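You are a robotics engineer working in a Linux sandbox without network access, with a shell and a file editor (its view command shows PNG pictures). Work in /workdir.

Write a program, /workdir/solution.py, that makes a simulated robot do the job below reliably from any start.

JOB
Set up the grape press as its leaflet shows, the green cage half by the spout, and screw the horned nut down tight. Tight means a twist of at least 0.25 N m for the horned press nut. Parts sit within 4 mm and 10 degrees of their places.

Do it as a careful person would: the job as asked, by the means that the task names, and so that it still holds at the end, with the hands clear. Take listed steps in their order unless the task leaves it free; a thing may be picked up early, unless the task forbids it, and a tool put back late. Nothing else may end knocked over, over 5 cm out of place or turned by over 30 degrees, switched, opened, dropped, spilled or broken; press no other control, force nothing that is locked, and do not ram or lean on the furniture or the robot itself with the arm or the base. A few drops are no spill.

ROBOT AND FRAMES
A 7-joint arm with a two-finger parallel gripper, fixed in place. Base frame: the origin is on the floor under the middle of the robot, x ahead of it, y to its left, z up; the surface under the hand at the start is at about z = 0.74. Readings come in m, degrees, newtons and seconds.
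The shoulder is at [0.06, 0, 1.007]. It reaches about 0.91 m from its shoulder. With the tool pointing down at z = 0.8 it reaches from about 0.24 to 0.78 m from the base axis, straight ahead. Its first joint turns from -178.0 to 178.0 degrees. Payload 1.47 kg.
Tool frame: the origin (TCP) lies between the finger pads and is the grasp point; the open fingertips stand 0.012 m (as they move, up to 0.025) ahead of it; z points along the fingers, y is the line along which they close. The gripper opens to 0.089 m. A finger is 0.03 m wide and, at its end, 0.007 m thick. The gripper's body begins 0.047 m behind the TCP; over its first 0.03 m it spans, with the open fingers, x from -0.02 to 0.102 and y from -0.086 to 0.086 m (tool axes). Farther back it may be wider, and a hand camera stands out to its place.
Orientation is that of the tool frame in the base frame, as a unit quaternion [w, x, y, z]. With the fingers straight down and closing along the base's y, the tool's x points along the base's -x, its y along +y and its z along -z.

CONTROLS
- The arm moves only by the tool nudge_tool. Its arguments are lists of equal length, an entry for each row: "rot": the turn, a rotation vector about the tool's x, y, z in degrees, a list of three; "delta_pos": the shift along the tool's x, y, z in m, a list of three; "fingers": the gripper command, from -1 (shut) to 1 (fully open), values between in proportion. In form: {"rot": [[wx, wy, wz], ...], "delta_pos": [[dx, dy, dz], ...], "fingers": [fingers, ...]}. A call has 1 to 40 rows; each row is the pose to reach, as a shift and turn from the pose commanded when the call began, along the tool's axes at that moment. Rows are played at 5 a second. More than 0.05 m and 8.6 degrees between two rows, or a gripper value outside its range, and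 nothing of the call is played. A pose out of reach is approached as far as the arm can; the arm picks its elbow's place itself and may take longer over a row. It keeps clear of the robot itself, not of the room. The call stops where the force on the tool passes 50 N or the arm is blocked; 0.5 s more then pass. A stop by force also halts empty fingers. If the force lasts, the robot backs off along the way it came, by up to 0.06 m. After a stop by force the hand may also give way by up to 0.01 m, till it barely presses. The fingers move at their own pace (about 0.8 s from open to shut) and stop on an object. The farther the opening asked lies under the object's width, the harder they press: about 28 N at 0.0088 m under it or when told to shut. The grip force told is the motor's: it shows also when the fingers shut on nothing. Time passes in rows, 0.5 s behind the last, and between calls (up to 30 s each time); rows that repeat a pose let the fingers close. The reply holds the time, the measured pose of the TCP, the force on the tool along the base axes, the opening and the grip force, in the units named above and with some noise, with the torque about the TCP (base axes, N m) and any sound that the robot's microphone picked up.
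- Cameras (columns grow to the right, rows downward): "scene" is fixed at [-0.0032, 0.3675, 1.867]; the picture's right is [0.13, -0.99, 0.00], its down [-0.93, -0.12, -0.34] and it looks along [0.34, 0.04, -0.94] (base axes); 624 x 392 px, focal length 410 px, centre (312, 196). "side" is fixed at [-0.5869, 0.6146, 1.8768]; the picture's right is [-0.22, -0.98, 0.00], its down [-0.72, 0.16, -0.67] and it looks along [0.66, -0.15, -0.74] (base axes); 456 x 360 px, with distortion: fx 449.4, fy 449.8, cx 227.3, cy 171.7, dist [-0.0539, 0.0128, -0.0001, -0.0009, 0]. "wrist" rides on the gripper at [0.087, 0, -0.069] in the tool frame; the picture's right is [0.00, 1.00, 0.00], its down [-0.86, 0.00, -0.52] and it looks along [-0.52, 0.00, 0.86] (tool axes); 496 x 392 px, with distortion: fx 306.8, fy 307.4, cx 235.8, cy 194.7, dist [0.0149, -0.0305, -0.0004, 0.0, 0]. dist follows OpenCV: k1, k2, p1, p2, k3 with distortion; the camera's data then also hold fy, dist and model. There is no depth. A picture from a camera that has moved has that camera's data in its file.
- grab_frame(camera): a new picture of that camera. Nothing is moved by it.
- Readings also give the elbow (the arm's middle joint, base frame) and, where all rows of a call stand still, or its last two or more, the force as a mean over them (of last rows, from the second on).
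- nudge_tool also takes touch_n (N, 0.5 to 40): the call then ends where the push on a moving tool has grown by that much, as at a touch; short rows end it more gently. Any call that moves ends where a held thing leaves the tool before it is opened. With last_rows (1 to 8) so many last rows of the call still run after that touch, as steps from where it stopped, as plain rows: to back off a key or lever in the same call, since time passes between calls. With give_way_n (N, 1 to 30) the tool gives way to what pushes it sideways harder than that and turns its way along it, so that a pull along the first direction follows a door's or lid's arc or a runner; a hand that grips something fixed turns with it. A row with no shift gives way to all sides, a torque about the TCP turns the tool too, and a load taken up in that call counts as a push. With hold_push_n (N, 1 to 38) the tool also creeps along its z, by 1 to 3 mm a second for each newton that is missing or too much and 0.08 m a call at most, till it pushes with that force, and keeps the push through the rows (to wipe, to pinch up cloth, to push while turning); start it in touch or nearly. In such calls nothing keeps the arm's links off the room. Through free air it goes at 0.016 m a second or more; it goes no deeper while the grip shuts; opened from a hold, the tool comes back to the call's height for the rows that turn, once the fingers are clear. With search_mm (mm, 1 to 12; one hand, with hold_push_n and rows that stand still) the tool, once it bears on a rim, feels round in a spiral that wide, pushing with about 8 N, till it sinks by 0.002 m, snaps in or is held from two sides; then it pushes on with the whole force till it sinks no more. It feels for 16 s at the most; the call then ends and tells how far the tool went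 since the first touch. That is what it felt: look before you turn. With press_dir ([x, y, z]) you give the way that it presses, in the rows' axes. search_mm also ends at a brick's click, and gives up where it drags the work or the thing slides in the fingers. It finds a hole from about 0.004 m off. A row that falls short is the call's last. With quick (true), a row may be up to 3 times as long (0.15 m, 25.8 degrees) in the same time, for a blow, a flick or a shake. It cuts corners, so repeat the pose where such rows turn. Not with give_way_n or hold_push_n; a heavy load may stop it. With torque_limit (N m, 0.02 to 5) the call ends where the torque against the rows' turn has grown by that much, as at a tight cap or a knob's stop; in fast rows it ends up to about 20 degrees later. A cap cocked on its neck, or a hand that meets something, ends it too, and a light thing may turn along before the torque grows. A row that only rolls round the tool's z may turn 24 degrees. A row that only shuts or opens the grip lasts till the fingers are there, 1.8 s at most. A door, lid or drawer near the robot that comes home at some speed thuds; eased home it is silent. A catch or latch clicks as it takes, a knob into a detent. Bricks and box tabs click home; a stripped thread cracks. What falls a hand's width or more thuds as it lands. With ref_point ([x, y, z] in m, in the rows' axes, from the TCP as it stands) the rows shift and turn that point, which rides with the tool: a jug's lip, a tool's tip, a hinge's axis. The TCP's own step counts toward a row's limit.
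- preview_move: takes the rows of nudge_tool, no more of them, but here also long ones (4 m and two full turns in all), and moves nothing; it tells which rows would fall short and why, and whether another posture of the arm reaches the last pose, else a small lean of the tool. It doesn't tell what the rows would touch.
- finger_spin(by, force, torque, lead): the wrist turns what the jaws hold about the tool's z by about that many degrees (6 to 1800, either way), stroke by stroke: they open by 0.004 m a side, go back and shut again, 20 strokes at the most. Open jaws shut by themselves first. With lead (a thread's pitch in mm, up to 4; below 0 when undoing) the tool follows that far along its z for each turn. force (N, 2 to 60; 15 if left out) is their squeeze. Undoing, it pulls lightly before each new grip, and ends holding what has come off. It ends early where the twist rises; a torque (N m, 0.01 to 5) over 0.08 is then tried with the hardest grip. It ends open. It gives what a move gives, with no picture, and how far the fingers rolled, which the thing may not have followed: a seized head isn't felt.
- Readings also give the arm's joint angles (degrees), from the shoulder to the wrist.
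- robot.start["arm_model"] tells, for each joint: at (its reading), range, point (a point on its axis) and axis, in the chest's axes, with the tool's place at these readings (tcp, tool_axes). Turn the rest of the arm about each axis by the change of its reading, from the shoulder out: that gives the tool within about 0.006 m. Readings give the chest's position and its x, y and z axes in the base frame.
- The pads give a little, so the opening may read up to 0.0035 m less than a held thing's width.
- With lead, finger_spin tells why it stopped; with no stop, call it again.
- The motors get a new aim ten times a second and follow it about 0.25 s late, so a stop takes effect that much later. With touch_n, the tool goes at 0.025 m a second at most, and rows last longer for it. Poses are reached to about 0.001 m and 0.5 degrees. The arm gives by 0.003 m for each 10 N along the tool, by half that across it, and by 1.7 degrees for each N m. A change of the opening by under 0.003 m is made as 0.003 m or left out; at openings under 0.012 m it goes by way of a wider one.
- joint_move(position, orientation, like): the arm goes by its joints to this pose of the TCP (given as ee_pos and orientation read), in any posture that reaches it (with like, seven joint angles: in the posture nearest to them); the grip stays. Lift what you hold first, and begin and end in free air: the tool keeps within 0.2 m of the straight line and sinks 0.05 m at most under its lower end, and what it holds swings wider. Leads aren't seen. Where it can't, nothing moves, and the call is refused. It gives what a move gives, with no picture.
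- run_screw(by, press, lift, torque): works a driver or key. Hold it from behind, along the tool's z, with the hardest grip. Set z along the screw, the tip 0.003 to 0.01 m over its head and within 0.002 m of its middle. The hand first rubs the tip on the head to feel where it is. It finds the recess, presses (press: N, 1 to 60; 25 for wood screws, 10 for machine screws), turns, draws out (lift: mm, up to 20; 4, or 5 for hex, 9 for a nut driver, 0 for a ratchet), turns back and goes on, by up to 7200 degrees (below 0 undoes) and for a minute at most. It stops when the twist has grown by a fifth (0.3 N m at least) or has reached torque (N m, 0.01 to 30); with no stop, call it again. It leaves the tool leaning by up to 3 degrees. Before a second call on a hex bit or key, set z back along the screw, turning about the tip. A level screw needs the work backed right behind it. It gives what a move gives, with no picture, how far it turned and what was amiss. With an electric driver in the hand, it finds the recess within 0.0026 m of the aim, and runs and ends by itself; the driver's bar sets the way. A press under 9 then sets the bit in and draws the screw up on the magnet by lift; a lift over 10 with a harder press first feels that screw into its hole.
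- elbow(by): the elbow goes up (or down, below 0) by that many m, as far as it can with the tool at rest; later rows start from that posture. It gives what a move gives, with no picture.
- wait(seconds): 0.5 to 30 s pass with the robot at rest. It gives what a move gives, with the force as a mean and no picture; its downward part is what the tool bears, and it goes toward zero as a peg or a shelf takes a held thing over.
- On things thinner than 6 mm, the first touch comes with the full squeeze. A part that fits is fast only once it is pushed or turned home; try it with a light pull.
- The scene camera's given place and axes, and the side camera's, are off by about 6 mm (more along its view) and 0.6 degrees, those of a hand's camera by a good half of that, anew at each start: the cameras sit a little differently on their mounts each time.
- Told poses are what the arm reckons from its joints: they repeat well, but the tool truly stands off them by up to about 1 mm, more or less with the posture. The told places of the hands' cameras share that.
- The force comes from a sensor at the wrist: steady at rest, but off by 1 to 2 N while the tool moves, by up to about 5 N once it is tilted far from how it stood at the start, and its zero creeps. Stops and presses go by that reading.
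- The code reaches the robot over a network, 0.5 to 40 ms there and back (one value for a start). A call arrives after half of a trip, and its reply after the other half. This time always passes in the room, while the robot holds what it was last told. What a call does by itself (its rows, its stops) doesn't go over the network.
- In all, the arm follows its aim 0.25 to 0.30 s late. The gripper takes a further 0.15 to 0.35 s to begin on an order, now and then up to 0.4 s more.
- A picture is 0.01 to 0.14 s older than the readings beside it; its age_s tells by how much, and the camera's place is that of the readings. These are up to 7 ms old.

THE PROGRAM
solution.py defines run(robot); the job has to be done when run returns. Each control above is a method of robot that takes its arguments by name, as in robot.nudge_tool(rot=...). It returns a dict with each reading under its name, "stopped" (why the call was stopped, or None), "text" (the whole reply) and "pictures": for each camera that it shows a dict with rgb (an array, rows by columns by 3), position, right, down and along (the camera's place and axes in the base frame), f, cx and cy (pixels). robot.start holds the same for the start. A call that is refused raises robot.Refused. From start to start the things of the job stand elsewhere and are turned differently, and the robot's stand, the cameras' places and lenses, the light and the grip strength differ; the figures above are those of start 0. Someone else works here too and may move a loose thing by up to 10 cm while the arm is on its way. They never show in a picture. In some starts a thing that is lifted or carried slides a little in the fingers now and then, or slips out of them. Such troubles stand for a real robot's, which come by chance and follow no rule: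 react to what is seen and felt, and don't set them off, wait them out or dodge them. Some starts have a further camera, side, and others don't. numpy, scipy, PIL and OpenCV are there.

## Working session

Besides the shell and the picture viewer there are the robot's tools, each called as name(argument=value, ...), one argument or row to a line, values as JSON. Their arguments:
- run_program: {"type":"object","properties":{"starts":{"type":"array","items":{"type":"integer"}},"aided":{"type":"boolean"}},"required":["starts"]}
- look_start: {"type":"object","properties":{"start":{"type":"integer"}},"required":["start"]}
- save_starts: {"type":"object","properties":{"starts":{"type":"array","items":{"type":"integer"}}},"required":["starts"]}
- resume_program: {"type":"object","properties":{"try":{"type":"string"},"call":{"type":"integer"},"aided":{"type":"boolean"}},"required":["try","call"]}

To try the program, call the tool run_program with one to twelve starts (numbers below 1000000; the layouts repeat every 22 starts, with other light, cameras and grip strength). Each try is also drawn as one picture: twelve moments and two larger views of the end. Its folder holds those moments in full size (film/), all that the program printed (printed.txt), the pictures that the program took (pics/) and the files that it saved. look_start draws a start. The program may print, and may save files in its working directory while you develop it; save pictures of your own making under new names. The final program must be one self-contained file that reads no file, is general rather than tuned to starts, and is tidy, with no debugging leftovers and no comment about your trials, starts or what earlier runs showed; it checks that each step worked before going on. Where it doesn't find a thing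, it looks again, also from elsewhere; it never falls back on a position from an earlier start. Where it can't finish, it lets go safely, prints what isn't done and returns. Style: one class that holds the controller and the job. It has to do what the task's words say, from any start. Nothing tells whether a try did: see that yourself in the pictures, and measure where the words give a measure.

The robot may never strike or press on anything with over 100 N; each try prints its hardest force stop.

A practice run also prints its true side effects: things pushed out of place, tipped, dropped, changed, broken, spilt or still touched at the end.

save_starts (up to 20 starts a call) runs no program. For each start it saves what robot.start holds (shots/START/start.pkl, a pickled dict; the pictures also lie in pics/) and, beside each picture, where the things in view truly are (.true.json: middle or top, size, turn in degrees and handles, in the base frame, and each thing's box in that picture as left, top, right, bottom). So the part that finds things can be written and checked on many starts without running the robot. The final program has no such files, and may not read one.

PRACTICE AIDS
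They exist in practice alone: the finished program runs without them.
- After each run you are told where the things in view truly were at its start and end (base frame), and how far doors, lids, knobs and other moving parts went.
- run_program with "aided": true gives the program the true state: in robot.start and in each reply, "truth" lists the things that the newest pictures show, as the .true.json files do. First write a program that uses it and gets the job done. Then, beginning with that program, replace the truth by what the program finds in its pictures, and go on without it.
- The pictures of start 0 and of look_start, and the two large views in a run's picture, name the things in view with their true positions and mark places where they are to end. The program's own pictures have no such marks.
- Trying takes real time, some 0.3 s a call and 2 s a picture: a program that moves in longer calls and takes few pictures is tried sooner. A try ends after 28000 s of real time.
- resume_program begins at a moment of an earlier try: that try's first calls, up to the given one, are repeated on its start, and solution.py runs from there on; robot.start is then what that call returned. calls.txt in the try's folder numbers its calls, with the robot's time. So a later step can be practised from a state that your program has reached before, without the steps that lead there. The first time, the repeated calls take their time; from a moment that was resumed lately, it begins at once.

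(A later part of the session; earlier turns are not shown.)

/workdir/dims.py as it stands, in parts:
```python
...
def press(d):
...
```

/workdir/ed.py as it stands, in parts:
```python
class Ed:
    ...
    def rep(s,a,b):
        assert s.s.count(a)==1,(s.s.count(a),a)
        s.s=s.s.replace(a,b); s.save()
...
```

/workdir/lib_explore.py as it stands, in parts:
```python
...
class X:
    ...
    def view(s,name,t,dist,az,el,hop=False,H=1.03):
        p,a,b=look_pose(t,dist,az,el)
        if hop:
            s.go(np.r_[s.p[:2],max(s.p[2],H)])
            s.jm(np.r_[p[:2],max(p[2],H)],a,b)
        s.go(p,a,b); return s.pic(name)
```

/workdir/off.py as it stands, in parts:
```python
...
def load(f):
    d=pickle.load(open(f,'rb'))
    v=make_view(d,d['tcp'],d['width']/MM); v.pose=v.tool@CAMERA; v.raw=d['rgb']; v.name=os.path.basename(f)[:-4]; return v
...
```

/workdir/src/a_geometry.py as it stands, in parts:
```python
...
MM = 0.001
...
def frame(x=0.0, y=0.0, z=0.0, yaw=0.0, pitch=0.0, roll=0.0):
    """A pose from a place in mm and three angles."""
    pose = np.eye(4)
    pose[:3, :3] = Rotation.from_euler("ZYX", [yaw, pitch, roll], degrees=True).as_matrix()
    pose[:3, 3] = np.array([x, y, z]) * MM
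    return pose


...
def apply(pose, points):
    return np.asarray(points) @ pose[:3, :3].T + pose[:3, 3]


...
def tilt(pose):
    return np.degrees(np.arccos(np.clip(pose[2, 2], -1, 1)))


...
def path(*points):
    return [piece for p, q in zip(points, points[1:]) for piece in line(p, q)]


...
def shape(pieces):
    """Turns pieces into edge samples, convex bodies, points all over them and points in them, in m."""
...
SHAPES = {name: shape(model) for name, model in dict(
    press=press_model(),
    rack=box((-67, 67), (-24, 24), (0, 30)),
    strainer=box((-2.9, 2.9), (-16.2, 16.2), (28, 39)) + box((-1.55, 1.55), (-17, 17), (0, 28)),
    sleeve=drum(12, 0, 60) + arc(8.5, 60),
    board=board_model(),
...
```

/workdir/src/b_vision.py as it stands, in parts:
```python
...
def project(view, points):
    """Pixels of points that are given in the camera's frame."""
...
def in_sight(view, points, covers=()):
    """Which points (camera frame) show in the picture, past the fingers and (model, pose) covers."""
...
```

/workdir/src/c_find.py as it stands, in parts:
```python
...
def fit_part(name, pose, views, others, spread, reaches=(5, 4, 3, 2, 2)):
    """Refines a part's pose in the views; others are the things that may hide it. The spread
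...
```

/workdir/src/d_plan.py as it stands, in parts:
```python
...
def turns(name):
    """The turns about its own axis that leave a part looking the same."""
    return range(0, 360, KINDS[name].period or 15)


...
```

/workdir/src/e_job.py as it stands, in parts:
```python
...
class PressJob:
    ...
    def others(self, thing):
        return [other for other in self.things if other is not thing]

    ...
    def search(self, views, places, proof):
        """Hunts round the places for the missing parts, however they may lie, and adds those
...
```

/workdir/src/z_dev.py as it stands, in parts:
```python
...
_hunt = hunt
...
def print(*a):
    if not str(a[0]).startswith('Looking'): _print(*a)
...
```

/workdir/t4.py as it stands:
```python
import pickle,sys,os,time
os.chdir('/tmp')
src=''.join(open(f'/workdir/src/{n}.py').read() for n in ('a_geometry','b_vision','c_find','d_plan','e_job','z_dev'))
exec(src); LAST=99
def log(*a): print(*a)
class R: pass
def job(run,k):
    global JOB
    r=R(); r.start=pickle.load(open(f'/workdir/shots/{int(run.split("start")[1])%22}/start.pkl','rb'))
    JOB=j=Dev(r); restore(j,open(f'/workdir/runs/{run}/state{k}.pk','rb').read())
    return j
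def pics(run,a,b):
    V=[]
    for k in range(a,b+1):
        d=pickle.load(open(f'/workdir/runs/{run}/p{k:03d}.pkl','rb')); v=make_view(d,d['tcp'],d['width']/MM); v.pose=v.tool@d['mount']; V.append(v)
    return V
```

View /workdir/v/m.jpg

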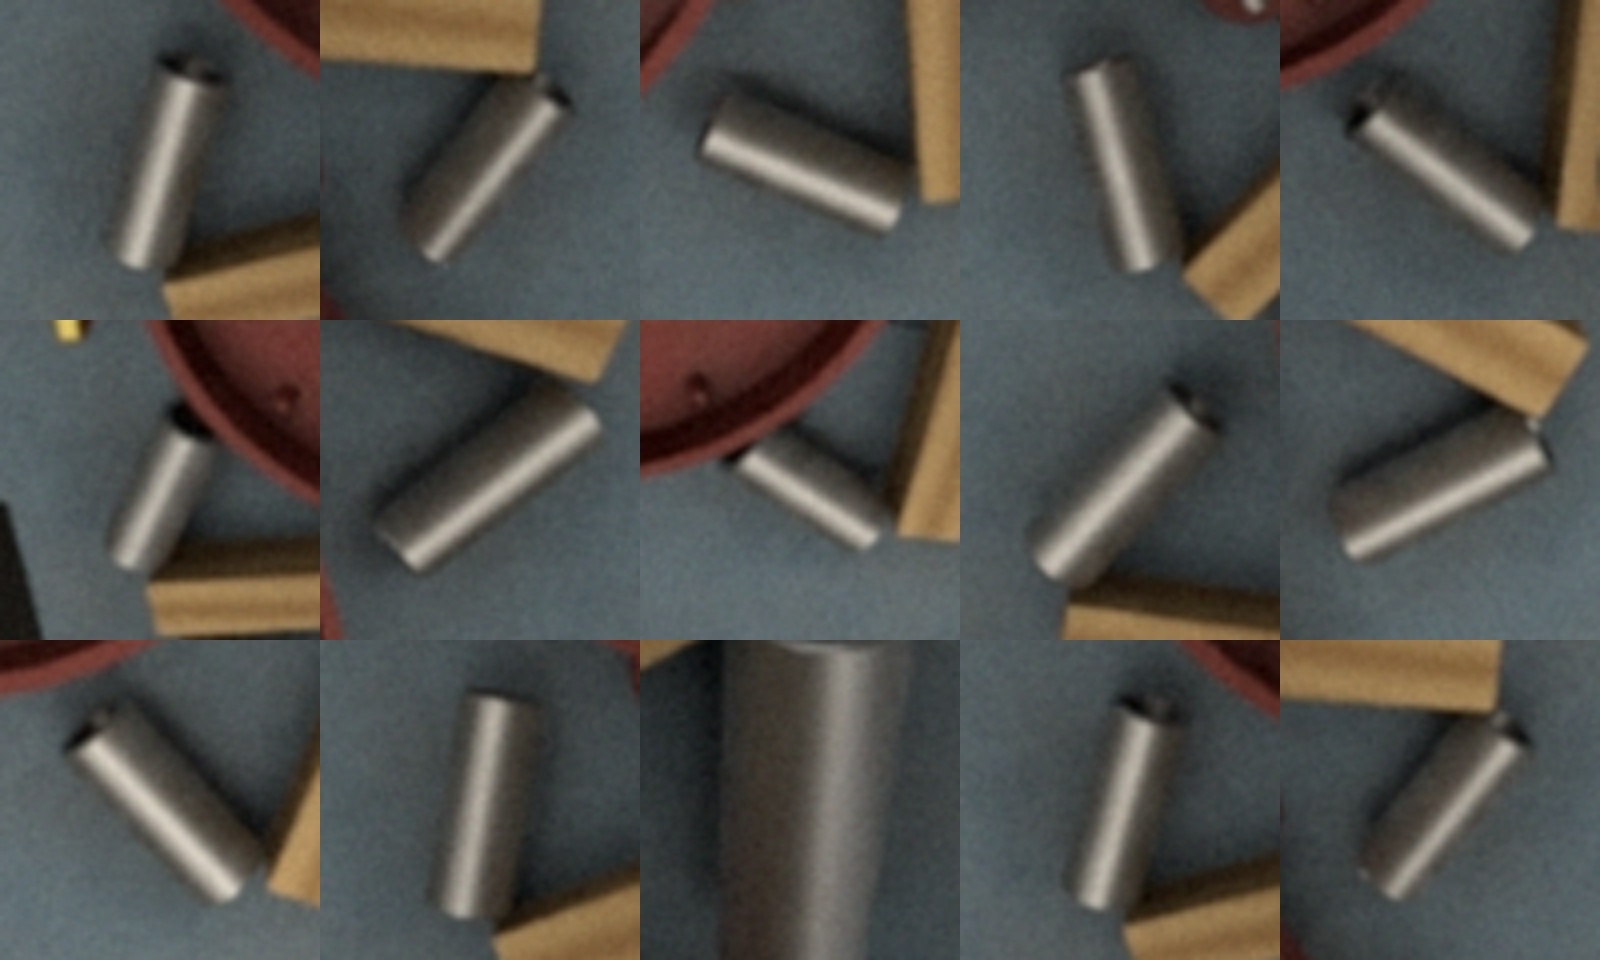

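```bash
cd /workdir && cat > t35.py <<'E'
exec(open('/workdir/t4.py').read())
run='055_start109'
j=job(run,'c417')
s=[t for t in j.things if t.name=='sleeve'][0]
mid=np.array([.368,.285,.752])
V=[v for v in pics(run,93,118) if in_sight(v,apply(inv(v.pose),[mid]))[0]]
def hue(v,g,l):
    L=np.log(cv2.GaussianBlur(v.rgb,(0,0),0.7)+8)
    return Bag(**{**vars(v),'tone':np.dstack([l*L.mean(2),g*0.5*(L[...,0]-L[...,1]),g*(L[...,0]-L[...,2])]).astype(np.float32)})
for g,l in ((0,80),(100,30),(150,0),(150,20),(200,0)):
    W=[hue(v,g,l) for v in V]
    A=np.array([[fit_part('sleeve',s.pose@frame(y=-d,x=2),[v],j.others(s),[.01,.01,.01,0,0,0],(2,)).mean for d in range(-4,11)] for v in W])
    print(g,l,A.mean(0)); print('   close',A[12],A[-1])
    for d in (0,3,6):
        f=fit_part('sleeve',s.pose@frame(y=-d),W[:4],j.others(s),[5,5,3,5,5,8],(7,5,3,2,2)); print('   ',d,apply(inv(j.press.pose)@f.pose,s.shape.middle)/MM,round(f.mean,2))
ims=[]
for v in V[:15]:
    p=project(v,apply(inv(v.pose),[mid]))[0].astype(int)
    t=hue(v,300,0).tone[...,2]; im=np.pad(np.clip(t+128,0,255).astype(np.uint8),50)[p[1]+10:p[1]+90,p[0]+10:p[0]+90]
    ims.append(cv2.resize(im,None,fx=3,fy=3,interpolation=cv2.INTER_CUBIC))
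cv2.imwrite('/workdir/v/m.jpg',np.vstack([np.hstack(ims[k:k+5]) for k in range(0,len(ims),5)]))
E
python3 t35.py; grep -l "plan sleeve \[[^|]*|[-0-9.]* [789][0-9]\." runs/*/log.txt
```

```text
0 80 [0.15 0.15 0.18 0.23 0.34 0.5  0.41 0.22 0.19 0.21 0.29 0.3  0.21 0.16 0.14]
   close [0.19 0.05 0.05 0.08 0.1  0.1  0.12 0.14 0.16 0.16 0.18 0.19 0.08 0.08 0.08] [0.14 0.07 0.07 0.08 0.06 0.11 0.1  0.12 0.15 0.13 0.22 0.21 0.08 0.08 0.14]
    0 [113.7  111.76  15.14] 0.53
    3 [113.75 111.77  15.07] 0.52
    6 [113.76 111.74  14.95] 0.51
100 30 [0.1  0.11 0.13 0.16 0.21 0.3  0.27 0.17 0.18 0.25 0.3  0.23 0.13 0.1  0.09]
   close [0.09 0.05 0.07 0.07 0.05 0.08 0.08 0.1  0.08 0.12 0.23 0.17 0.09 0.07 0.07] [0.07 0.05 0.07 0.07 0.06 0.06 0.09 0.09 0.1  0.1  0.19 0.17 0.07 0.07 0.05]
    0 [113.63 111.11  14.82] 0.35
    3 [115.69 110.08  13.83] 0.3
    6 [118.21 108.77  12.16] 0.39
150 0 [0.08 0.09 0.1  0.1  0.12 0.12 0.13 0.14 0.21 0.3  0.32 0.22 0.13 0.1  0.09]
   close [0.07 0.09 0.09 0.08 0.07 0.11 0.09 0.12 0.08 0.13 0.29 0.19 0.11 0.09 0.07] [0.07 0.06 0.09 0.09 0.07 0.07 0.1  0.1  0.08 0.11 0.21 0.19 0.11 0.1  0.05]
    0 [117.73 108.36  12.43] 0.47
    3 [117.76 108.36  12.34] 0.47
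    6 [117.78 108.33  12.34] 0.46
150 20 [0.09 0.11 0.12 0.13 0.15 0.18 0.18 0.16 0.21 0.31 0.34 0.23 0.14 0.1  0.09]
   close [0.09 0.09 0.09 0.08 0.08 0.12 0.1  0.14 0.09 0.15 0.3  0.2  0.11 0.1  0.08] [0.08 0.07 0.09 0.09 0.07 0.09 0.1  0.11 0.08 0.12 0.21 0.21 0.1  0.11 0.06]
    0 [117.91 108.59  12.22] 0.49
    3 [117.93 108.54  12.22] 0.49
    6 [117.95 108.53  12.09] 0.49
200 0 [0.1  0.11 0.12 0.13 0.14 0.15 0.16 0.17 0.24 0.35 0.37 0.25 0.15 0.12 0.1 ]
   close [0.1  0.12 0.12 0.1  0.09 0.15 0.12 0.15 0.1  0.15 0.34 0.23 0.13 0.12 0.1 ] [0.1  0.08 0.12 0.12 0.09 0.1  0.13 0.13 0.1  0.14 0.24 0.24 0.13 0.13 0.07]
    0 [117.71 108.37  12.47] 0.54
    3 [117.75 108.36  12.39] 0.53
    6 [117.78 108.39  12.36] 0.53
runs/033_start16/log.txt
runs/033_start17/log.txt
runs/033_start18/log.txt
runs/033_start19/log.txt
runs/041_start28/log.txt
runs/049_start73/log.txt
runs/049_start76/log.txt
runs/049_start79/log.txt
runs/052_start92/log.txt
runs/055_start109/log.txt
```

View /workdir/v/m.jpg

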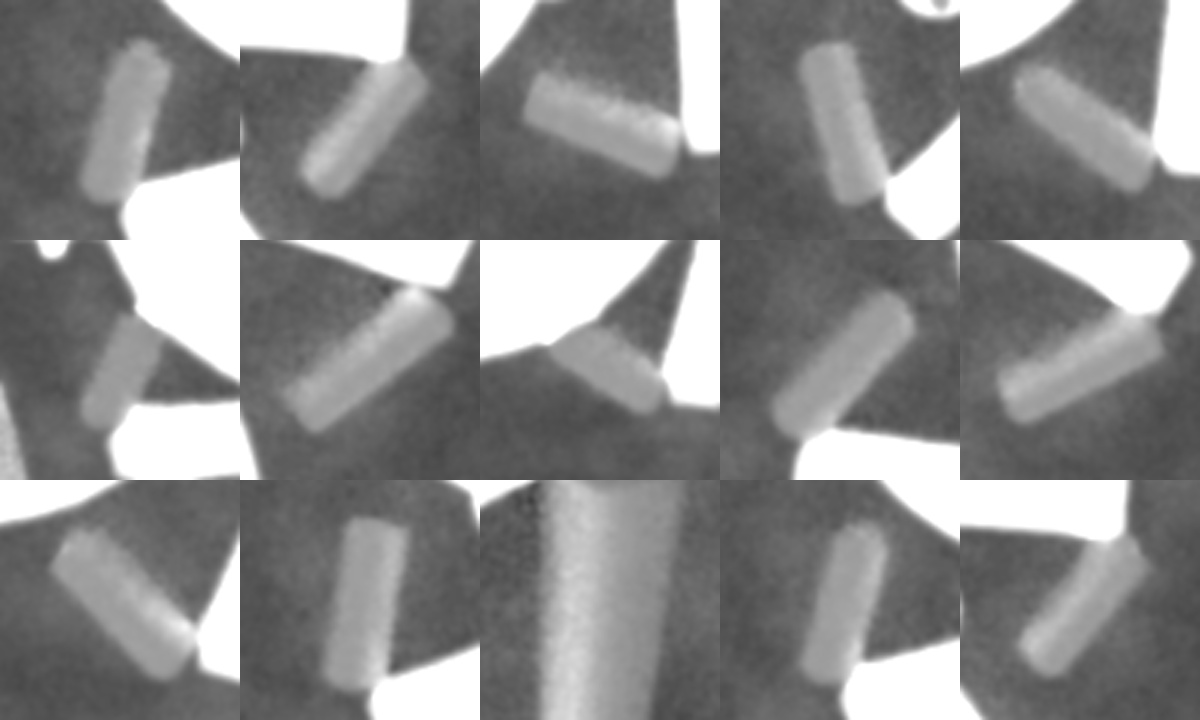

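```bash
cd /workdir && cp -r src src_bak10 && cat ed.py && python3 - <<'E'
from ed import Ed
e=Ed('b_vision')
e.rep('''def project(view, points):''','''def by_hue(view):
    """The view with its brightness all but taken out, so that glints hardly show as edges."""
    if not hasattr(view, "hue"):
        mix = np.array([[8, 8, 8], [100, -100, 0], [200, 0, -200]], np.float32)
        view.hue = np.log(cv2.GaussianBlur(view.rgb, (0, 0), 0.7) + 8) @ mix.T
    return Bag(**{**vars(view), "tone": view.hue})


def project(view, points):''')
e=Ed('c_find')
e.rep('''    turned = inv(origin) @ pose
    model =''','''    turned = inv(origin) @ pose
    if name == "sleeve" and abs(pose[2, 2]) < 0.65:    # lying, it has a glint much clearer than its flanks
        views = [by_hue(view) for view in views]
    model =''')
E
cat > t36.py <<'E'
exec(open('/workdir/t4.py').read())
import re,glob
_bh=by_hue
for run in '033_start16 033_start17 033_start18 033_start19 041_start28 049_start73 049_start76 049_start79 052_start92 055_start109'.split():
    L=open(f'/workdir/runs/{run}/log.txt').read().split('\n')
    k=next(k for k,l in enumerate(L) if re.search(r'plan sleeve \[[^|]*\|[-0-9.]* [789][0-9]\.',l))
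    n=int(next(l for l in L[k:] if l.startswith('  pic')).split()[1])
    d=pickle.load(open(f'/workdir/runs/{run}/p{n:03d}.pkl','rb'))
    T=[Bag(name=a,pose=p,shape=SHAPES[a]) for a,p in d['things'] if a in SHAPES]
    s=next(t for t in T if t.name=='sleeve'); O=[t for t in T if t is not s]
    P=next(t for t in T if t.name=='press').pose
    mid=apply(s.pose,s.shape.middle)
    V=[v for v in pics(run,n-8,n-1) if in_sight(v,apply(inv(v.pose),[mid]))[0]][-5:]; C=pics(run,n,n+1)
    print(run,n,len(V),(apply(inv(P),mid)/MM).round(1))
    for nm,f in (('old',lambda v:v),('hue',_bh)):
        by_hue=f
        a=fit_part('sleeve',s.pose,V,O,[5,5,3,5,5,8],(7,5,3)); a=fit_part('sleeve',a.pose,V,O,[2,2,2,4,4,4],(3,2,2))
        b=fit_part('sleeve',a.pose,C[:1],O,[2,2,.4,0,0,2]); c=fit_part('sleeve',b.pose,C[1:],O,[1.5,1.5,.2,.3,.3,1])
        print('   ',nm,*[f"{(apply(inv(P)@x.pose,s.shape.middle)/MM).round(1)} t{tilt(x.pose):.0f} {x.mean:.2f}" for x in (a,b,c)], 'in tool',(apply(inv(C[1].tool)@b.pose,s.shape.middle)/MM)[1].round(1), round(C[1].opening))
E
python3 t36.py
```

```text
class Ed:
    def __init__(s,n): s.p=f'/workdir/src/{n}.py'; s.s=open(s.p).read()
    def rep(s,a,b):
        assert s.s.count(a)==1,(s.s.count(a),a)
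        s.s=s.s.replace(a,b); s.save()
    def fn(s,start,end,new):
        assert s.s.count(start)==1,(s.s.count(start),start)
        a=s.s.index(start); b=s.s.index(end,a+1); s.s=s.s[:a]+new+s.s[b:]; s.save()
    def save(s): open(s.p,'w').write(s.s)
033_start16 43 5 [44.4 13.7 48.3]
    old [44.4 13.7 48.3] t89 0.49 [45.2 13.5 48.3] t89 0.55 [45.4 13.8 48.3] t89 0.48 in tool 0.3 24
    hue [43.9 13.7 49.6] t91 0.55 [45.3 13.7 49.6] t91 0.64 [45.9 13.8 49.5] t91 0.47 in tool 0.2 24
033_start17 40 2 [113.9  79.2  12. ]
    old [113.5  79.6  11.1] t88 0.48 [113.8  79.5  11.1] t88 0.47 [113.3  79.7  11.1] t88 0.33 in tool -0.2 24
    hue [113.9  79.4  10.9] t87 0.34 [113.9  79.4  10.9] t87 0.44 [113.4  79.2  10.9] t87 0.28 in tool -0.3 24
033_start18 90 1 [231.3  39.4  12. ]
    old [232.5  39.9  11.2] t90 0.63 [231.1  39.1  11.2] t90 0.52 [231.3  39.4  11.3] t90 0.48 in tool 0.1 24
    hue [235.9  39.6  13. ] t90 0.58 [235.8  39.5  13. ] t90 0.57 [235.9  40.   13. ] t90 0.36 in tool 4.7 24
033_start19 76 4 [ 75.3 112.5  12. ]
    old [ 75.3 112.9  12.3] t91 0.50 [ 74.2 110.6  12.3] t91 0.42 [ 73.2 110.4  12.3] t91 0.29 in tool -1.8 24
    hue [ 75.1 113.2  12.6] t89 0.43 [ 75.9 112.8  12.6] t89 0.50 [ 74.8 112.8  12.5] t89 0.42 in tool 0.7 24
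041_start28 26 5 [203.4  49.1  12. ]
    old [203.4  49.1  12.1] t89 0.54 [203.5  48.2  12.1] t89 0.57 [203.4  48.   12.1] t89 0.54 in tool -0.2 24
    hue [202.5  49.5  12.5] t88 0.37 [203.8  48.4  12.5] t88 0.43 [204.4  47.8  12.5] t88 0.38 in tool -0.4 24
049_start73 35 5 [133.7  53.8  12. ]
    old [133.7  53.8  12.2] t90 0.61 [133.5  53.7  12.2] t90 0.51 [133.7  53.3  12.2] t90 0.60 in tool -0.3 24
    hue [132.6  53.7  12.9] t90 0.64 [133.3  53.6  12.9] t90 0.60 [133.2  53.2  12.9] t90 0.79 in tool -0.3 24
049_start76 62 5 [  9.5 177.1  12. ]
    old [  9.6 177.1  11.5] t89 0.54 [  9.6 176.8  11.5] t89 0.67 [  9.6 176.8  11.5] t89 0.00 in tool 0.3 24
    hue [  9.2 176.4  13.3] t91 0.58 [  9.6 175.2  13.3] t91 0.70 [  9.6 175.2  13.3] t91 0.00 in tool 0.4 24
049_start79 50 5 [42.2 17.9 48.6]
    old [42.3 17.9 48.2] t90 0.74 [41.3 17.8 48.3] t90 0.72 [41.4 18.3 48.3] t90 0.63 in tool 0.5 24
    hue [42.4 18.  49.7] t89 0.81 [42.5 17.8 49.7] t89 0.64 [43.7 18.3 49.7] t89 0.62 in tool 0.5 24
052_start92 26 5 [-20.5  27.   47.3]
    old [-20.4  27.1  47.3] t90 0.57 [-20.3  27.1  47.3] t90 0.67 [-20.2  27.5  47.2] t90 0.51 in tool 0.4 24
    hue [-20.6  27.4  48. ] t92 0.59 [-20.5  27.7  48. ] t92 0.89 [-20.3  27.7  48. ] t92 0.80 in tool 0.7 24
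055_start109 52 4 [117.7 110.8  16.1]
    old [117.4 110.7  16.9] t87 0.48 [119.  110.2  16.9] t87 0.17 [117.2 110.5  16.9] t87 0.36 in tool -2.0 88
    hue [122.8 106.9  12. ] t87 0.45 [122.9 105.8  12.1] t87 0.44 [122.2 106.9  12.1] t87 0.41 in tool -6.8 88
```

```bash
cd /workdir && sed -i 's/for g,l in ((0,80).*/for g,l in ((200,24),(260,36),(260,50),(320,45)):/' t35.py && python3 t35.py && sed -i 's/\[\[8, 8, 8\], \[100, -100, 0\], \[200, 0, -200\]\]/[[12, 12, 12], [130, -130, 0], [260, 0, -260]]/' src/b_vision.py && python3 t36.py | grep -v old
```

```text
200 24 [0.11 0.13 0.14 0.15 0.18 0.2  0.2  0.19 0.25 0.36 0.39 0.26 0.16 0.12 0.11]
   close [0.12 0.12 0.13 0.1  0.11 0.15 0.13 0.18 0.11 0.17 0.34 0.24 0.13 0.12 0.11] [0.11 0.09 0.11 0.12 0.1  0.12 0.13 0.14 0.1  0.14 0.25 0.25 0.12 0.14 0.07]
    0 [117.87 108.51  12.3 ] 0.56
    3 [117.89 108.53  12.23] 0.56
    6 [117.9  108.5   12.21] 0.55
260 36 [0.11 0.13 0.14 0.15 0.18 0.2  0.2  0.19 0.25 0.36 0.39 0.26 0.16 0.12 0.11]
   close [0.12 0.12 0.13 0.1  0.11 0.15 0.13 0.18 0.11 0.17 0.34 0.24 0.13 0.12 0.11] [0.11 0.09 0.11 0.12 0.1  0.12 0.13 0.14 0.1  0.14 0.25 0.25 0.12 0.14 0.07]
    0 [117.87 108.51  12.3 ] 0.56
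    3 [117.89 108.53  12.23] 0.56
    6 [117.9  108.5   12.21] 0.55
260 50 [0.11 0.13 0.14 0.15 0.18 0.2  0.2  0.19 0.25 0.36 0.39 0.26 0.16 0.12 0.11]
   close [0.12 0.12 0.13 0.1  0.11 0.15 0.13 0.18 0.11 0.17 0.34 0.24 0.13 0.12 0.11] [0.11 0.09 0.11 0.12 0.1  0.12 0.13 0.14 0.1  0.14 0.25 0.25 0.12 0.14 0.07]
    0 [117.87 108.51  12.3 ] 0.56
    3 [117.89 108.53  12.23] 0.56
    6 [117.9  108.5   12.21] 0.55
320 45 [0.11 0.13 0.14 0.15 0.18 0.2  0.2  0.19 0.25 0.36 0.39 0.26 0.16 0.12 0.11]
   close [0.12 0.12 0.13 0.1  0.11 0.15 0.13 0.18 0.11 0.17 0.34 0.24 0.13 0.12 0.11] [0.11 0.09 0.11 0.12 0.1  0.12 0.13 0.14 0.1  0.14 0.25 0.25 0.12 0.14 0.07]
    0 [117.87 108.51  12.3 ] 0.56
    3 [117.89 108.53  12.23] 0.56
    6 [117.9  108.5   12.21] 0.55
033_start16 43 5 [44.4 13.7 48.3]
    hue [43.8 13.7 49.5] t92 0.57 [45.2 13.7 49.5] t92 0.65 [45.7 13.9 49.5] t92 0.51 in tool 0.2 24
033_start17 40 2 [113.9  79.2  12. ]
    hue [113.9  79.4  10.9] t87 0.36 [113.8  79.4  10.8] t87 0.49 [113.4  79.1  10.8] t87 0.25 in tool -0.3 24
033_start18 90 1 [231.3  39.4  12. ]
    hue [235.8  39.7  13.2] t90 0.67 [235.8  39.5  13.2] t90 0.61 [235.9  40.1  13.2] t90 0.38 in tool 4.7 24
033_start19 76 4 [ 75.3 112.5  12. ]
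    hue [ 75.2 113.2  12.5] t89 0.49 [ 75.8 112.8  12.5] t89 0.60 [ 74.7 112.9  12.5] t89 0.50 in tool 0.7 24
041_start28 26 5 [203.4  49.1  12. ]
    hue [202.6  49.4  12.4] t88 0.45 [203.7  48.3  12.3] t88 0.47 [203.2  47.9  12.3] t88 0.45 in tool -0.4 24
049_start73 35 5 [133.7  53.8  12. ]
    hue [132.7  53.7  12.9] t90 0.72 [133.3  53.6  12.9] t90 0.64 [133.2  53.2  12.8] t90 0.86 in tool -0.2 24
049_start76 62 5 [  9.5 177.1  12. ]
    hue [  9.1 176.3  13.2] t91 0.66 [  9.6 175.4  13.2] t91 0.79 [  9.6 175.4  13.2] t91 0.00 in tool 0.4 24
049_start79 50 5 [42.2 17.9 48.6]
    hue [42.4 18.  49.7] t89 0.83 [42.4 17.8 49.7] t89 0.68 [43.6 18.3 49.7] t89 0.67 in tool 0.5 24
052_start92 26 5 [-20.5  27.   47.3]
    hue [-20.6  27.4  47.9] t92 0.62 [-20.5  27.7  47.9] t92 0.90 [-20.2  27.7  47.9] t92 0.82 in tool 0.7 24
055_start109 52 4 [117.7 110.8  16.1]
    hue [122.8 106.9  12.1] t87 0.50 [122.9 105.8  12.1] t87 0.49 [122.3 107.   12.1] t87 0.51 in tool -6.7 88
```

```bash
cd /workdir && nproc && cat > t37.py <<'E'
import sys
RUN=sys.argv[1]
exec(open('/workdir/t4.py').read())
import re,glob
_bh=by_hue
run=RUN
L=open(f'/workdir/runs/{run}/log.txt').read().split('\n')
k=next(k for k,l in enumerate(L) if re.search(r'plan sleeve \[[^|]*\|[-0-9.]* [789][0-9]\.',l))
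n=int(next(l for l in L[k:] if l.startswith('  pic')).split()[1])
d=pickle.load(open(f'/workdir/runs/{run}/p{n:03d}.pkl','rb'))
T=[Bag(name=a,pose=p,shape=SHAPES[a]) for a,p in d['things'] if a in SHAPES]
s=next(t for t in T if t.name=='sleeve'); O=[t for t in T if t is not s]
P=next(t for t in T if t.name=='press').pose
mid=apply(s.pose,s.shape.middle)
V=[]
for q in range(max(1,n-26),n):
    if os.path.exists(f'/workdir/runs/{run}/p{q:03d}.pkl') and q>19: V+=pics(run,q,q)
out=[f"{run} {(apply(inv(P),mid)/MM).round(1)}"]
for nm,f in (('old',lambda v:v),('hue',_bh)):
    by_hue=f
    for off in ((0.01,0.01),(0.13,0.1)):
        F=_hunt('sleeve',V,O,np.r_[mid[:2]+off,P[2,3]],[])
        if not F: continue
        m=s.shape.middle; second=next((f for f in F if norm(apply(f.pose,m)-apply(F[0].pose,m))>.012),F[-1])
        out.append(f"   {nm} {off} {F[0].proof:.2f} ({F[0].mean:.2f}) next {second.proof:.2f} {(apply(inv(P)@F[0].pose,m)/MM).round(1)} t{tilt(F[0].pose):.0f}")
print('\n'.join(out))
E
for r in 033_start16 033_start17 033_start19 041_start28 049_start73 049_start76 049_start79 052_start92 055_start109; do echo $r; done | OMP_NUM_THREADS=1 xargs -P 4 -n 1 python3 t37.py
```

```text
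2
033_start19 [ 75.3 112.5  12. ]
   old (0.01, 0.01) 0.60 (0.53) next 0.53 [ 50.  155.4  20.9] t90
   old (0.13, 0.1) 0.49 (0.46) next 0.31 [ 74.9 112.7  12.8] t87
   hue (0.01, 0.01) 0.48 (0.47) next 0.45 [ 49.1 155.9  22.9] t84
   hue (0.13, 0.1) 0.37 (0.39) next 0.35 [ 50.1 156.2  22.3] t78
033_start17 [113.9  79.2  12. ]
   old (0.01, 0.01) 0.61 (0.55) next 0.32 [114.   78.9  12.5] t87
   old (0.13, 0.1) 0.49 (0.47) next 0.35 [114.2  79.4  10.7] t89
   hue (0.01, 0.01) 0.57 (0.52) next 0.30 [114.1  79.2  10.2] t90
   hue (0.13, 0.1) 0.52 (0.52) next 0.26 [114.1  79.3   9.9] t90
033_start16 [44.4 13.7 48.3]
   old (0.01, 0.01) 0.69 (0.54) next 0.24 [44.3 13.5 47.6] t89
   old (0.13, 0.1) 0.66 (0.52) next 0.23 [44.4 13.7 48.2] t89
   hue (0.01, 0.01) 0.69 (0.59) next 0.35 [44.9 13.7 49.2] t84
   hue (0.13, 0.1) 0.68 (0.59) next 0.25 [45.1 13.7 49.3] t83
041_start28 [203.4  49.1  12. ]
   old (0.01, 0.01) 0.63 (0.56) next 0.06 [203.3  49.1  12.3] t87
   old (0.13, 0.1) 0.57 (0.52) next 0.11 [203.3  49.   12.2] t88
   hue (0.01, 0.01) 0.54 (0.47) next 0.02 [202.7  49.1  11.9] t88
   hue (0.13, 0.1) 0.46 (0.43) next 0.08 [202.6  49.7  12.3] t86
049_start73 [133.7  53.8  12. ]
   old (0.01, 0.01) 0.78 (0.58) next 0.10 [133.7  53.8  12.4] t90
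   old (0.13, 0.1) 0.55 (0.51) next 0.32 [133.3  53.4  12. ] t88
   hue (0.01, 0.01) 0.91 (0.70) next 0.19 [133.1  54.   13.3] t89
   hue (0.13, 0.1) 0.74 (0.69) next 0.20 [132.7  53.7  12.8] t90
049_start76 [  9.5 177.1  12. ]
   old (0.01, 0.01) 0.51 (0.45) next 0.16 [  4.2 176.7  13.7] t90
   old (0.13, 0.1) 0.69 (0.55) next 0.25 [  4.2 177.3  11.7] t87
   hue (0.01, 0.01) 0.59 (0.57) next 0.11 [  9.1 176.5  12.7] t90
   hue (0.13, 0.1) 0.74 (0.67) next 0.16 [  9.2 176.1  13.2] t89
052_start92 [-20.5  27.   47.3]
   old (0.01, 0.01) 0.72 (0.61) next 0.25 [-20.5  27.   47.3] t90
   old (0.13, 0.1) 0.68 (0.59) next 0.18 [-20.6  26.9  47. ] t89
   hue (0.01, 0.01) 0.76 (0.66) next 0.16 [-20.7  27.   48.1] t89
   hue (0.13, 0.1) 0.74 (0.66) next 0.18 [-20.6  27.3  48.3] t89
049_start79 [42.2 17.9 48.6]
   old (0.01, 0.01) 0.83 (0.63) next 0.20 [42.6 17.8 48.3] t89
   old (0.13, 0.1) 0.82 (0.62) next 0.12 [42.6 17.9 48.3] t89
   hue (0.01, 0.01) 0.92 (0.70) next 0.20 [42.  18.  49.7] t89
   hue (0.13, 0.1) 0.92 (0.70) next 0.27 [42.  18.  49.7] t89
055_start109 [117.7 110.8  16.1]
   old (0.01, 0.01) 0.47 (0.47) next 0.27 [117.4 110.7  17.1] t87
   old (0.13, 0.1) 0.47 (0.42) next 0.14 [117.5 109.1  15.2] t87
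   hue (0.01, 0.01) 0.51 (0.55) next 0.16 [122.7 107.   12.4] t87
   hue (0.13, 0.1) 0.52 (0.52) next 0.12 [122.7 107.1  12.7] t88
```

```bash
cd /workdir && for s in 107 110 106 111; do echo "--- $s"; awk '/=== step 17/{f=1} f' runs/055_start$s/log.txt | grep -E "^  (nut|turn|tighten)|plate|block.*layer 3" | tail -12 | cut -c1-250; done
```

```text
--- 107
  turn 180 7 [0.4 0.0 178.7|30.8 0.1 -179.8] [-1.1, -1.4, 4.4] [-0.01, -0.09, 0.04] 155.8 None
  nut [-0.3 -0.4 153.2|-149.7 0.0 0.0] [0.73 0.51 0.35 0.37 0.36 0.36 0.39]
  turn 180 7 [-0.6 -0.5 179.2|30.3 0.2 179.9] [0.3, -0.1, 3.0] [-0.01, -0.3, 0.04] 155.9 None
  nut [-0.6 -0.3 151.9|-149.7 0.0 0.0] [0.75 0.56 0.43 0.38 0.36 0.39 0.42]
  turn 180 2.5 [0.2 -0.2 176.6|30.9 0.2 -179.9] [-1.0, -1.0, 4.8] [0.04, 0.15, 0.04] 155.4 None
  nut [-0.3 -0.1 151.1|-149.0 0.0 0.0] [0.72 0.53 0.36 0.35 0.33 0.34 0.38]
  turn 181 2.5 [-0.1 -0.7 177.1|117.4 -0.1 -179.9] [0.2, 0.3, -0.1] [0.32, -0.22, -0.07] 71.1 stopped in row 39: the torque 
  nut [-0.1 -0.5 150.6|-49.1 0.0 0.0] [0.87 0.38 0.37 0.58 0.38 0.43 0.38]
  tighten True 0.01 [0.3, 0.39, 0.11, 0.26, 0.24, 0.29, 0.3, 0.31, 0.51, 0.47, 0.69, 0.46, 0.68, 0.62]
    block [-0.3 -26.1 98.1|-178.4 0.0 0.0] block of layer 3
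    block [-0.4 26.5 98.1|-178.6 0.0 0.0] block of layer 3
    plate [0.0 -0.7 122.1|-88.5 0.0 0.0] pressure plate
--- 110
  turn 180 7 [-0.3 -0.6 178.2|30.9 -0.2 -180.0] [-3.1, -3.7, 4.5] [0.07, -0.1, 0.05] 155.4 None
  nut [-0.2 -0.4 153.0|-149.2 0.0 0.0] [0.69 0.52 0.37 0.35 0.33 0.34 0.38]
  turn 180 7 [-0.1 -0.6 177.6|30.4 0.4 -179.8] [0.8, 0.3, 3.6] [0.1, 0.03, -0.02] 155.9 None
  nut [-0.1 -0.6 151.8|-149.9 0.0 0.0] [0.69 0.51 0.38 0.35 0.33 0.35 0.35]
  turn 180 2.5 [0.2 -0.3 177.1|30.6 0.0 180.0] [-0.7, -0.3, 5.6] [0.21, 0.07, 0.04] 155.5 None
  nut [0.1 -0.2 150.8|-148.6 0.0 0.0] [0.67 0.46 0.3  0.31 0.29 0.29 0.28]
  turn 181 2.5 [-0.6 0.7 176.3|116.8 -0.1 -180.0] [0.7, 0.2, 1.5] [-0.25, 0.15, -0.07] 71.4 stopped in row 39: the torque 
  nut [0.2 -0.3 150.4|-50.4 0.0 0.0] [0.86 0.37 0.37 0.57 0.37 0.37 0.37]
  tighten True 0.01 [0.03, 0.0, 0.16, 0.19, 0.21, 0.26, 0.43, 0.38, 0.39, 0.33, 0.5, 0.48, 0.59, 0.57]
    block [0.8 -26.9 98.2|-178.2 0.0 0.0] block of layer 3
    block [-1.0 26.9 98.1|-178.2 0.0 0.0] block of layer 3
    plate [-0.2 -0.3 122.0|-88.6 0.0 0.0] pressure plate
--- 106
  turn 179 7 [-0.4 -0.2 179.9|30.9 -0.1 -179.9] [-0.2, 0.9, 3.8] [-0.05, 0.1, 0.05] 155.5 None
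  nut [-0.1 -0.1 153.1|-149.0 0.0 0.0] [0.77 0.61 0.47 0.46 0.44 0.43 0.48]
  turn 180 7 [0.0 -0.0 178.4|30.3 0.1 -179.8] [1.5, 0.9, 4.6] [-0.17, 0.03, 0.0] 156.1 None
  nut [-0.4 0.0 152.1|-149.8 0.0 0.0] [0.77 0.58 0.43 0.43 0.4  0.41 0.43]
  turn 180 2.5 [0.5 0.3 177.4|30.2 0.0 -179.8] [2.8, 0.9, 3.6] [-0.05, 0.19, 0.03] 155.8 None
  nut [-0.3 0.0 151.1|-149.7 0.0 0.0] [0.78 0.61 0.46 0.44 0.43 0.43 0.46]
  turn 180 2.5 [0.1 -0.3 177.3|135.5 0.1 -179.9] [1.7, 2.5, 1.3] [-0.26, 0.09, 0.16] 53.2 stopped in row 32: the torque 
  nut [-0.1 -0.1 150.7|-31.4 0.0 0.0] [0.81 0.34 0.3  0.5  0.32 0.27 0.29]
  tighten True 0.01 [0.37, 0.38, 0.28, 0.43, 0.49, 0.41, 0.35, 0.59, 0.42, 0.51, 0.49, 0.41, 0.59, 0.59]
    block [0.3 -26.9 98.1|-178.0 0.0 0.0] block of layer 3
    block [-0.4 27.4 98.1|-178.4 0.0 0.0] block of layer 3
    plate [-0.3 0.4 122.0|91.4 0.0 0.0] pressure plate
--- 111
  turn 180 7 [-0.0 0.4 179.3|30.7 -0.1 179.9] [-3.8, -5.4, 4.3] [-0.14, -0.06, 0.07] 155.7 None
  nut [-0.2 0.0 153.0|-149.5 0.0 0.0] [0.7  0.56 0.43 0.4  0.41 0.4  0.43]
  turn 180 7 [-0.0 0.4 178.4|30.4 0.1 -179.9] [-1.4, -3.8, 4.0] [-0.03, -0.02, 0.07] 156.1 None
  nut [-0.3 0.2 152.2|-149.5 0.0 0.0] [0.69 0.56 0.39 0.41 0.38 0.43 0.42]
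  turn 180 2.5 [0.5 0.8 177.1|30.5 0.4 -180.0] [-0.7, -1.5, 3.5] [-0.04, -0.1, 0.07] 155.6 None
  nut [-0.2 0.0 151.0|-149.4 0.0 0.0] [0.73 0.57 0.43 0.41 0.39 0.43 0.4 ]
  turn 180 2.5 [-0.3 0.5 176.9|155.1 -0.1 180.0] [-0.1, 0.7, -0.1] [0.09, -0.06, -0.21] 34.4 stopped in row 24: the torque 
  nut [-0.4 0.3 150.9|157.6 0.0 0.0] [0.78 0.6  0.45 0.44 0.43 0.39 0.43]
  tighten True 0.02 [0.06, 0.17, 0.03, 0.18, 0.23, 0.35, 0.25, 0.44, 0.37, 0.38, 0.42, 0.36, 0.56, 0.56]
    block [1.6 -27.1 98.1|-178.6 0.0 0.0] block of layer 3
    block [-0.0 27.9 98.2|-173.3 0.0 0.0] block of layer 3
    plate [-0.3 -0.5 122.1|91.4 0.0 0.0] pressure plate
```

```bash
cd /workdir && ls runs/055_start107 | grep -v "^p[0-9]\|^state"; cat > t38.py <<'E'
import re,glob
P={98:-4.5,105:1.5,106:.5,107:-5.5,108:-2.5,110:-5.5,111:1.5,112:.5,113:-3.5,81:-4,82:-4.5,83:1,84:-3.5,85:-3.5,87:1,88:-1,89:1,90:1,91:-1.5,92:-1.5}
for s,p in sorted(P.items(),key=lambda a:a[1]):
    d=glob.glob(f'runs/05[25]_start{s}')[0]; L=open(d+'/log.txt').read().split('=== step 17')[-1].split('\n')
    nuts=[l for l in L if l.startswith('  nut')]; turns=[l for l in L if l.startswith('  turn')]; t=[l for l in L if l.startswith('  tighten')]
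    calls=open(d+'/calls.txt').read().split('\n')
    nw=0
    for c in calls[::-1]:
        if 'wait' in c: nw+=1
        if 'torque_limit' in c: break
    print(s,p,len(nuts),re.search(r'\[(.*?)\]',nuts[-2]).group(1),'|',re.search(r'\[(.*?)\]',nuts[-1]).group(1),turns[-1].split(']')[-1][:26],nw,t[-1][15:])
E
python3 t38.py; tail -50 runs/055_start107/calls.txt | cut -c1-150 | head -20
```

```text
calls.txt
film
film.png
log.txt
pics
printed.txt
solution.py
107 -5.5 14 -0.3 -0.1 151.1|-149.0 0.0 0.0 | -0.1 -0.5 150.6|-49.1 0.0 0.0  71.1 stopped in row 39: t 174 0.01 [0.3, 0.39, 0.11, 0.26, 0.24, 0.29, 0.3, 0.31, 0.51, 0.47, 0.69, 0.46, 0.68, 0.62]
110 -5.5 14 0.1 -0.2 150.8|-148.6 0.0 0.0 | 0.2 -0.3 150.4|-50.4 0.0 0.0  71.4 stopped in row 39: t 168 0.01 [0.03, 0.0, 0.16, 0.19, 0.21, 0.26, 0.43, 0.38, 0.39, 0.33, 0.5, 0.48, 0.59, 0.57]
98 -4.5 14 0.1 -0.3 151.1|-148.8 0.0 0.0 | 0.1 -0.1 150.5|-43.5 0.0 0.0  64.4 stopped in row 37: t 184 -0.01 [0.04, 0.06, 0.2, 0.22, 0.27, 0.17, 0.34, 0.28, 0.43, 0.42, 0.42, 0.43, 0.51, 0.57]
82 -4.5 14 0.3 -0.2 151.0|-149.4 0.0 0.0 | 0.1 0.0 150.4|-49.6 0.0 0.0  70.8 stopped in row 39: t 173 0.0 [0.26, 0.49, 0.6, 0.48, 0.59, 0.37, 0.33, 0.41, 0.59, 0.44, 0.39, 0.41, 0.69, 0.61]
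81 -4 14 -0.0 -0.1 150.9|-149.4 0.0 0.0 | -0.0 0.0 150.7|-41.2 0.0 0.0  62.3 stopped in row 35: t 169 0.01 [0.12, 0.19, 0.22, 0.26, 0.29, 0.3, 0.34, 0.37, 0.31, 0.36, 0.41, 0.47, 0.8, 0.78]
113 -3.5 14 -0.5 0.3 151.1|-148.8 0.0 0.0 | -0.0 0.1 150.7|-50.4 0.0 0.0  71.8 stopped in row 39: t 178 0.0 [0.31, 0.31, 0.41, 0.36, 0.6, 0.4, 0.64, 0.41, 0.41, 0.46, 0.46, 0.42, 0.61, 0.71]
84 -3.5 14 0.1 0.2 151.1|-149.6 0.0 0.0 | 0.5 0.2 150.7|-47.5 0.0 0.0  68.5 stopped in row 38: t 190 -0.06 [0.03, 0.13, 0.22, 0.21, 0.23, 0.35, 0.38, 0.06, 0.27, 0.25, 0.39, 0.37, 0.51, 0.54]
85 -3.5 14 -0.2 0.2 151.0|-149.4 0.0 0.0 | 0.1 0.2 150.6|-48.8 0.0 0.0  70.6 stopped in row 39: t 169 -0.01 [0.36, 0.39, 0.44, 0.43, 0.47, 0.28, 0.48, 0.49, 0.45, 0.43, 0.57, 0.42, 0.5, 0.52]
108 -2.5 14 -0.3 -0.1 151.1|-149.4 0.0 0.0 | -0.2 -0.2 150.5|-46.3 0.0 0.0  67.4 stopped in row 38: t 177 0.02 [0.26, 0.27, 0.22, 0.41, 0.25, 0.28, 0.49, 0.4, 0.45, 0.37, 0.5, 0.28, 0.57, 0.58]
91 -1.5 14 -0.3 0.3 150.9|-148.7 0.0 0.0 | -0.2 0.2 150.7|-34.1 0.0 0.0  55.7 stopped in row 33: t 191 0.0 [0.36, 0.55, 0.39, 0.49, 0.4, 0.36, 0.37, 0.4, 0.51, 0.45, 0.55, 0.4, 0.72, 0.65]
92 -1.5 14 -0.2 0.0 151.1|-149.6 0.0 0.0 | -0.0 0.2 150.6|-44.1 0.0 0.0  65.2 stopped in row 36: t 199 0.01 [0.23, 0.27, 0.53, 0.24, 0.28, 0.19, 0.4, 0.14, 0.49, 0.6, 0.35, 0.51, 0.65, 0.55]
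88 -1 14 -0.2 0.1 150.9|-148.4 0.0 0.0 | 0.2 -0.1 150.8|-31.1 0.0 0.0  52.7 stopped in row 32: t 174 0.01 [-0.04, 0.01, -0.02, 0.17, 0.23, 0.22, 0.32, 0.36, 0.31, 0.41, 0.35, 0.37, 0.52, 0.53]
106 0.5 14 -0.3 0.0 151.1|-149.7 0.0 0.0 | -0.1 -0.1 150.7|-31.4 0.0 0.0  53.2 stopped in row 32: t 183 0.01 [0.37, 0.38, 0.28, 0.43, 0.49, 0.41, 0.35, 0.59, 0.42, 0.51, 0.49, 0.41, 0.59, 0.59]
112 0.5 14 0.0 -0.3 151.1|-148.7 0.0 0.0 | 0.2 -0.5 150.8|-30.2 0.0 0.0  51.8 stopped in row 31: t 172 -0.01 [0.31, 0.39, 0.24, 0.26, 0.48, 0.35, 0.44, 0.33, 0.48, 0.52, 0.43, 0.34, 0.53, 0.55]
83 1 14 0.1 0.1 151.3|-150.6 0.0 0.0 | 0.3 0.2 151.0|-30.0 0.0 0.0  51.1 stopped in row 30: t 177 -0.01 [0.23, 0.26, 0.31, 0.25, 0.26, 0.44, 0.47, 0.37, 0.33, 0.3, 0.38, 0.39, 0.59, 0.61]
87 1 14 0.2 -0.1 151.1|-149.0 0.0 0.0 | 0.0 -0.0 150.9|-30.8 0.0 0.0  52.8 stopped in row 32: t 166 -0.01 [0.18, 0.25, 0.2, 0.25, 0.22, 0.35, 0.22, 0.32, 0.3, 0.52, 0.48, 0.34, 0.58, 0.55]
89 1 14 -0.1 0.2 150.8|-149.4 0.0 0.0 | 0.0 0.1 150.7|-23.7 0.0 0.0  45.4 stopped in row 28: t 177 0.01 [-0.05, 0.1, 0.05, 0.2, 0.23, 0.36, 0.32, 0.4, 0.4, 0.43, 0.46, 0.47, 0.55, 0.6]
90 1 14 -0.1 -0.3 150.8|-148.9 0.0 0.0 | -0.1 -0.1 150.5|-33.0 0.0 0.0  54.8 stopped in row 32: t 167 0.01 [0.13, 0.0, 0.01, 0.09, 0.26, 0.31, 0.19, 0.28, 0.33, 0.28, 0.26, 0.32, 0.53, 0.57]
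105 1.5 14 0.1 -0.2 151.2|-149.0 0.0 0.0 | 0.1 0.1 150.5|-34.5 0.0 0.0  56.5 stopped in row 33: t 184 0.02 [0.26, 0.25, 0.26, 0.32, 0.41, 0.32, 0.39, 0.38, 0.4, 0.33, 0.54, 0.43, 0.6, 0.59]
111 1.5 14 -0.2 0.0 151.0|-149.4 0.0 0.0 | -0.4 0.3 150.9|157.6 0.0 0.0  34.4 stopped in row 24: t 166 0.02 [0.06, 0.17, 0.03, 0.18, 0.23, 0.35, 0.25, 0.44, 0.37, 0.38, 0.42, 0.36, 0.56, 0.56]
785 1551.5 s wait
786 1552.4 s nudge_tool
787 1553.4 s wait
788 1554.4 s nudge_tool
789 1555.4 s wait
790 1556.4 s nudge_tool
791 1557.4 s wait
792 1558.3 s nudge_tool
793 1559.4 s wait
794 1560.3 s nudge_tool
795 1561.3 s wait
796 1562.3 s nudge_tool
797 1563.3 s wait
798 1564.3 s nudge_tool
799 1565.3 s wait
800 1566.2 s nudge_tool
801 1567.3 s wait
802 1568.2 s nudge_tool
803 1569.2 s wait
804 1570.0 s nudge_tool
```

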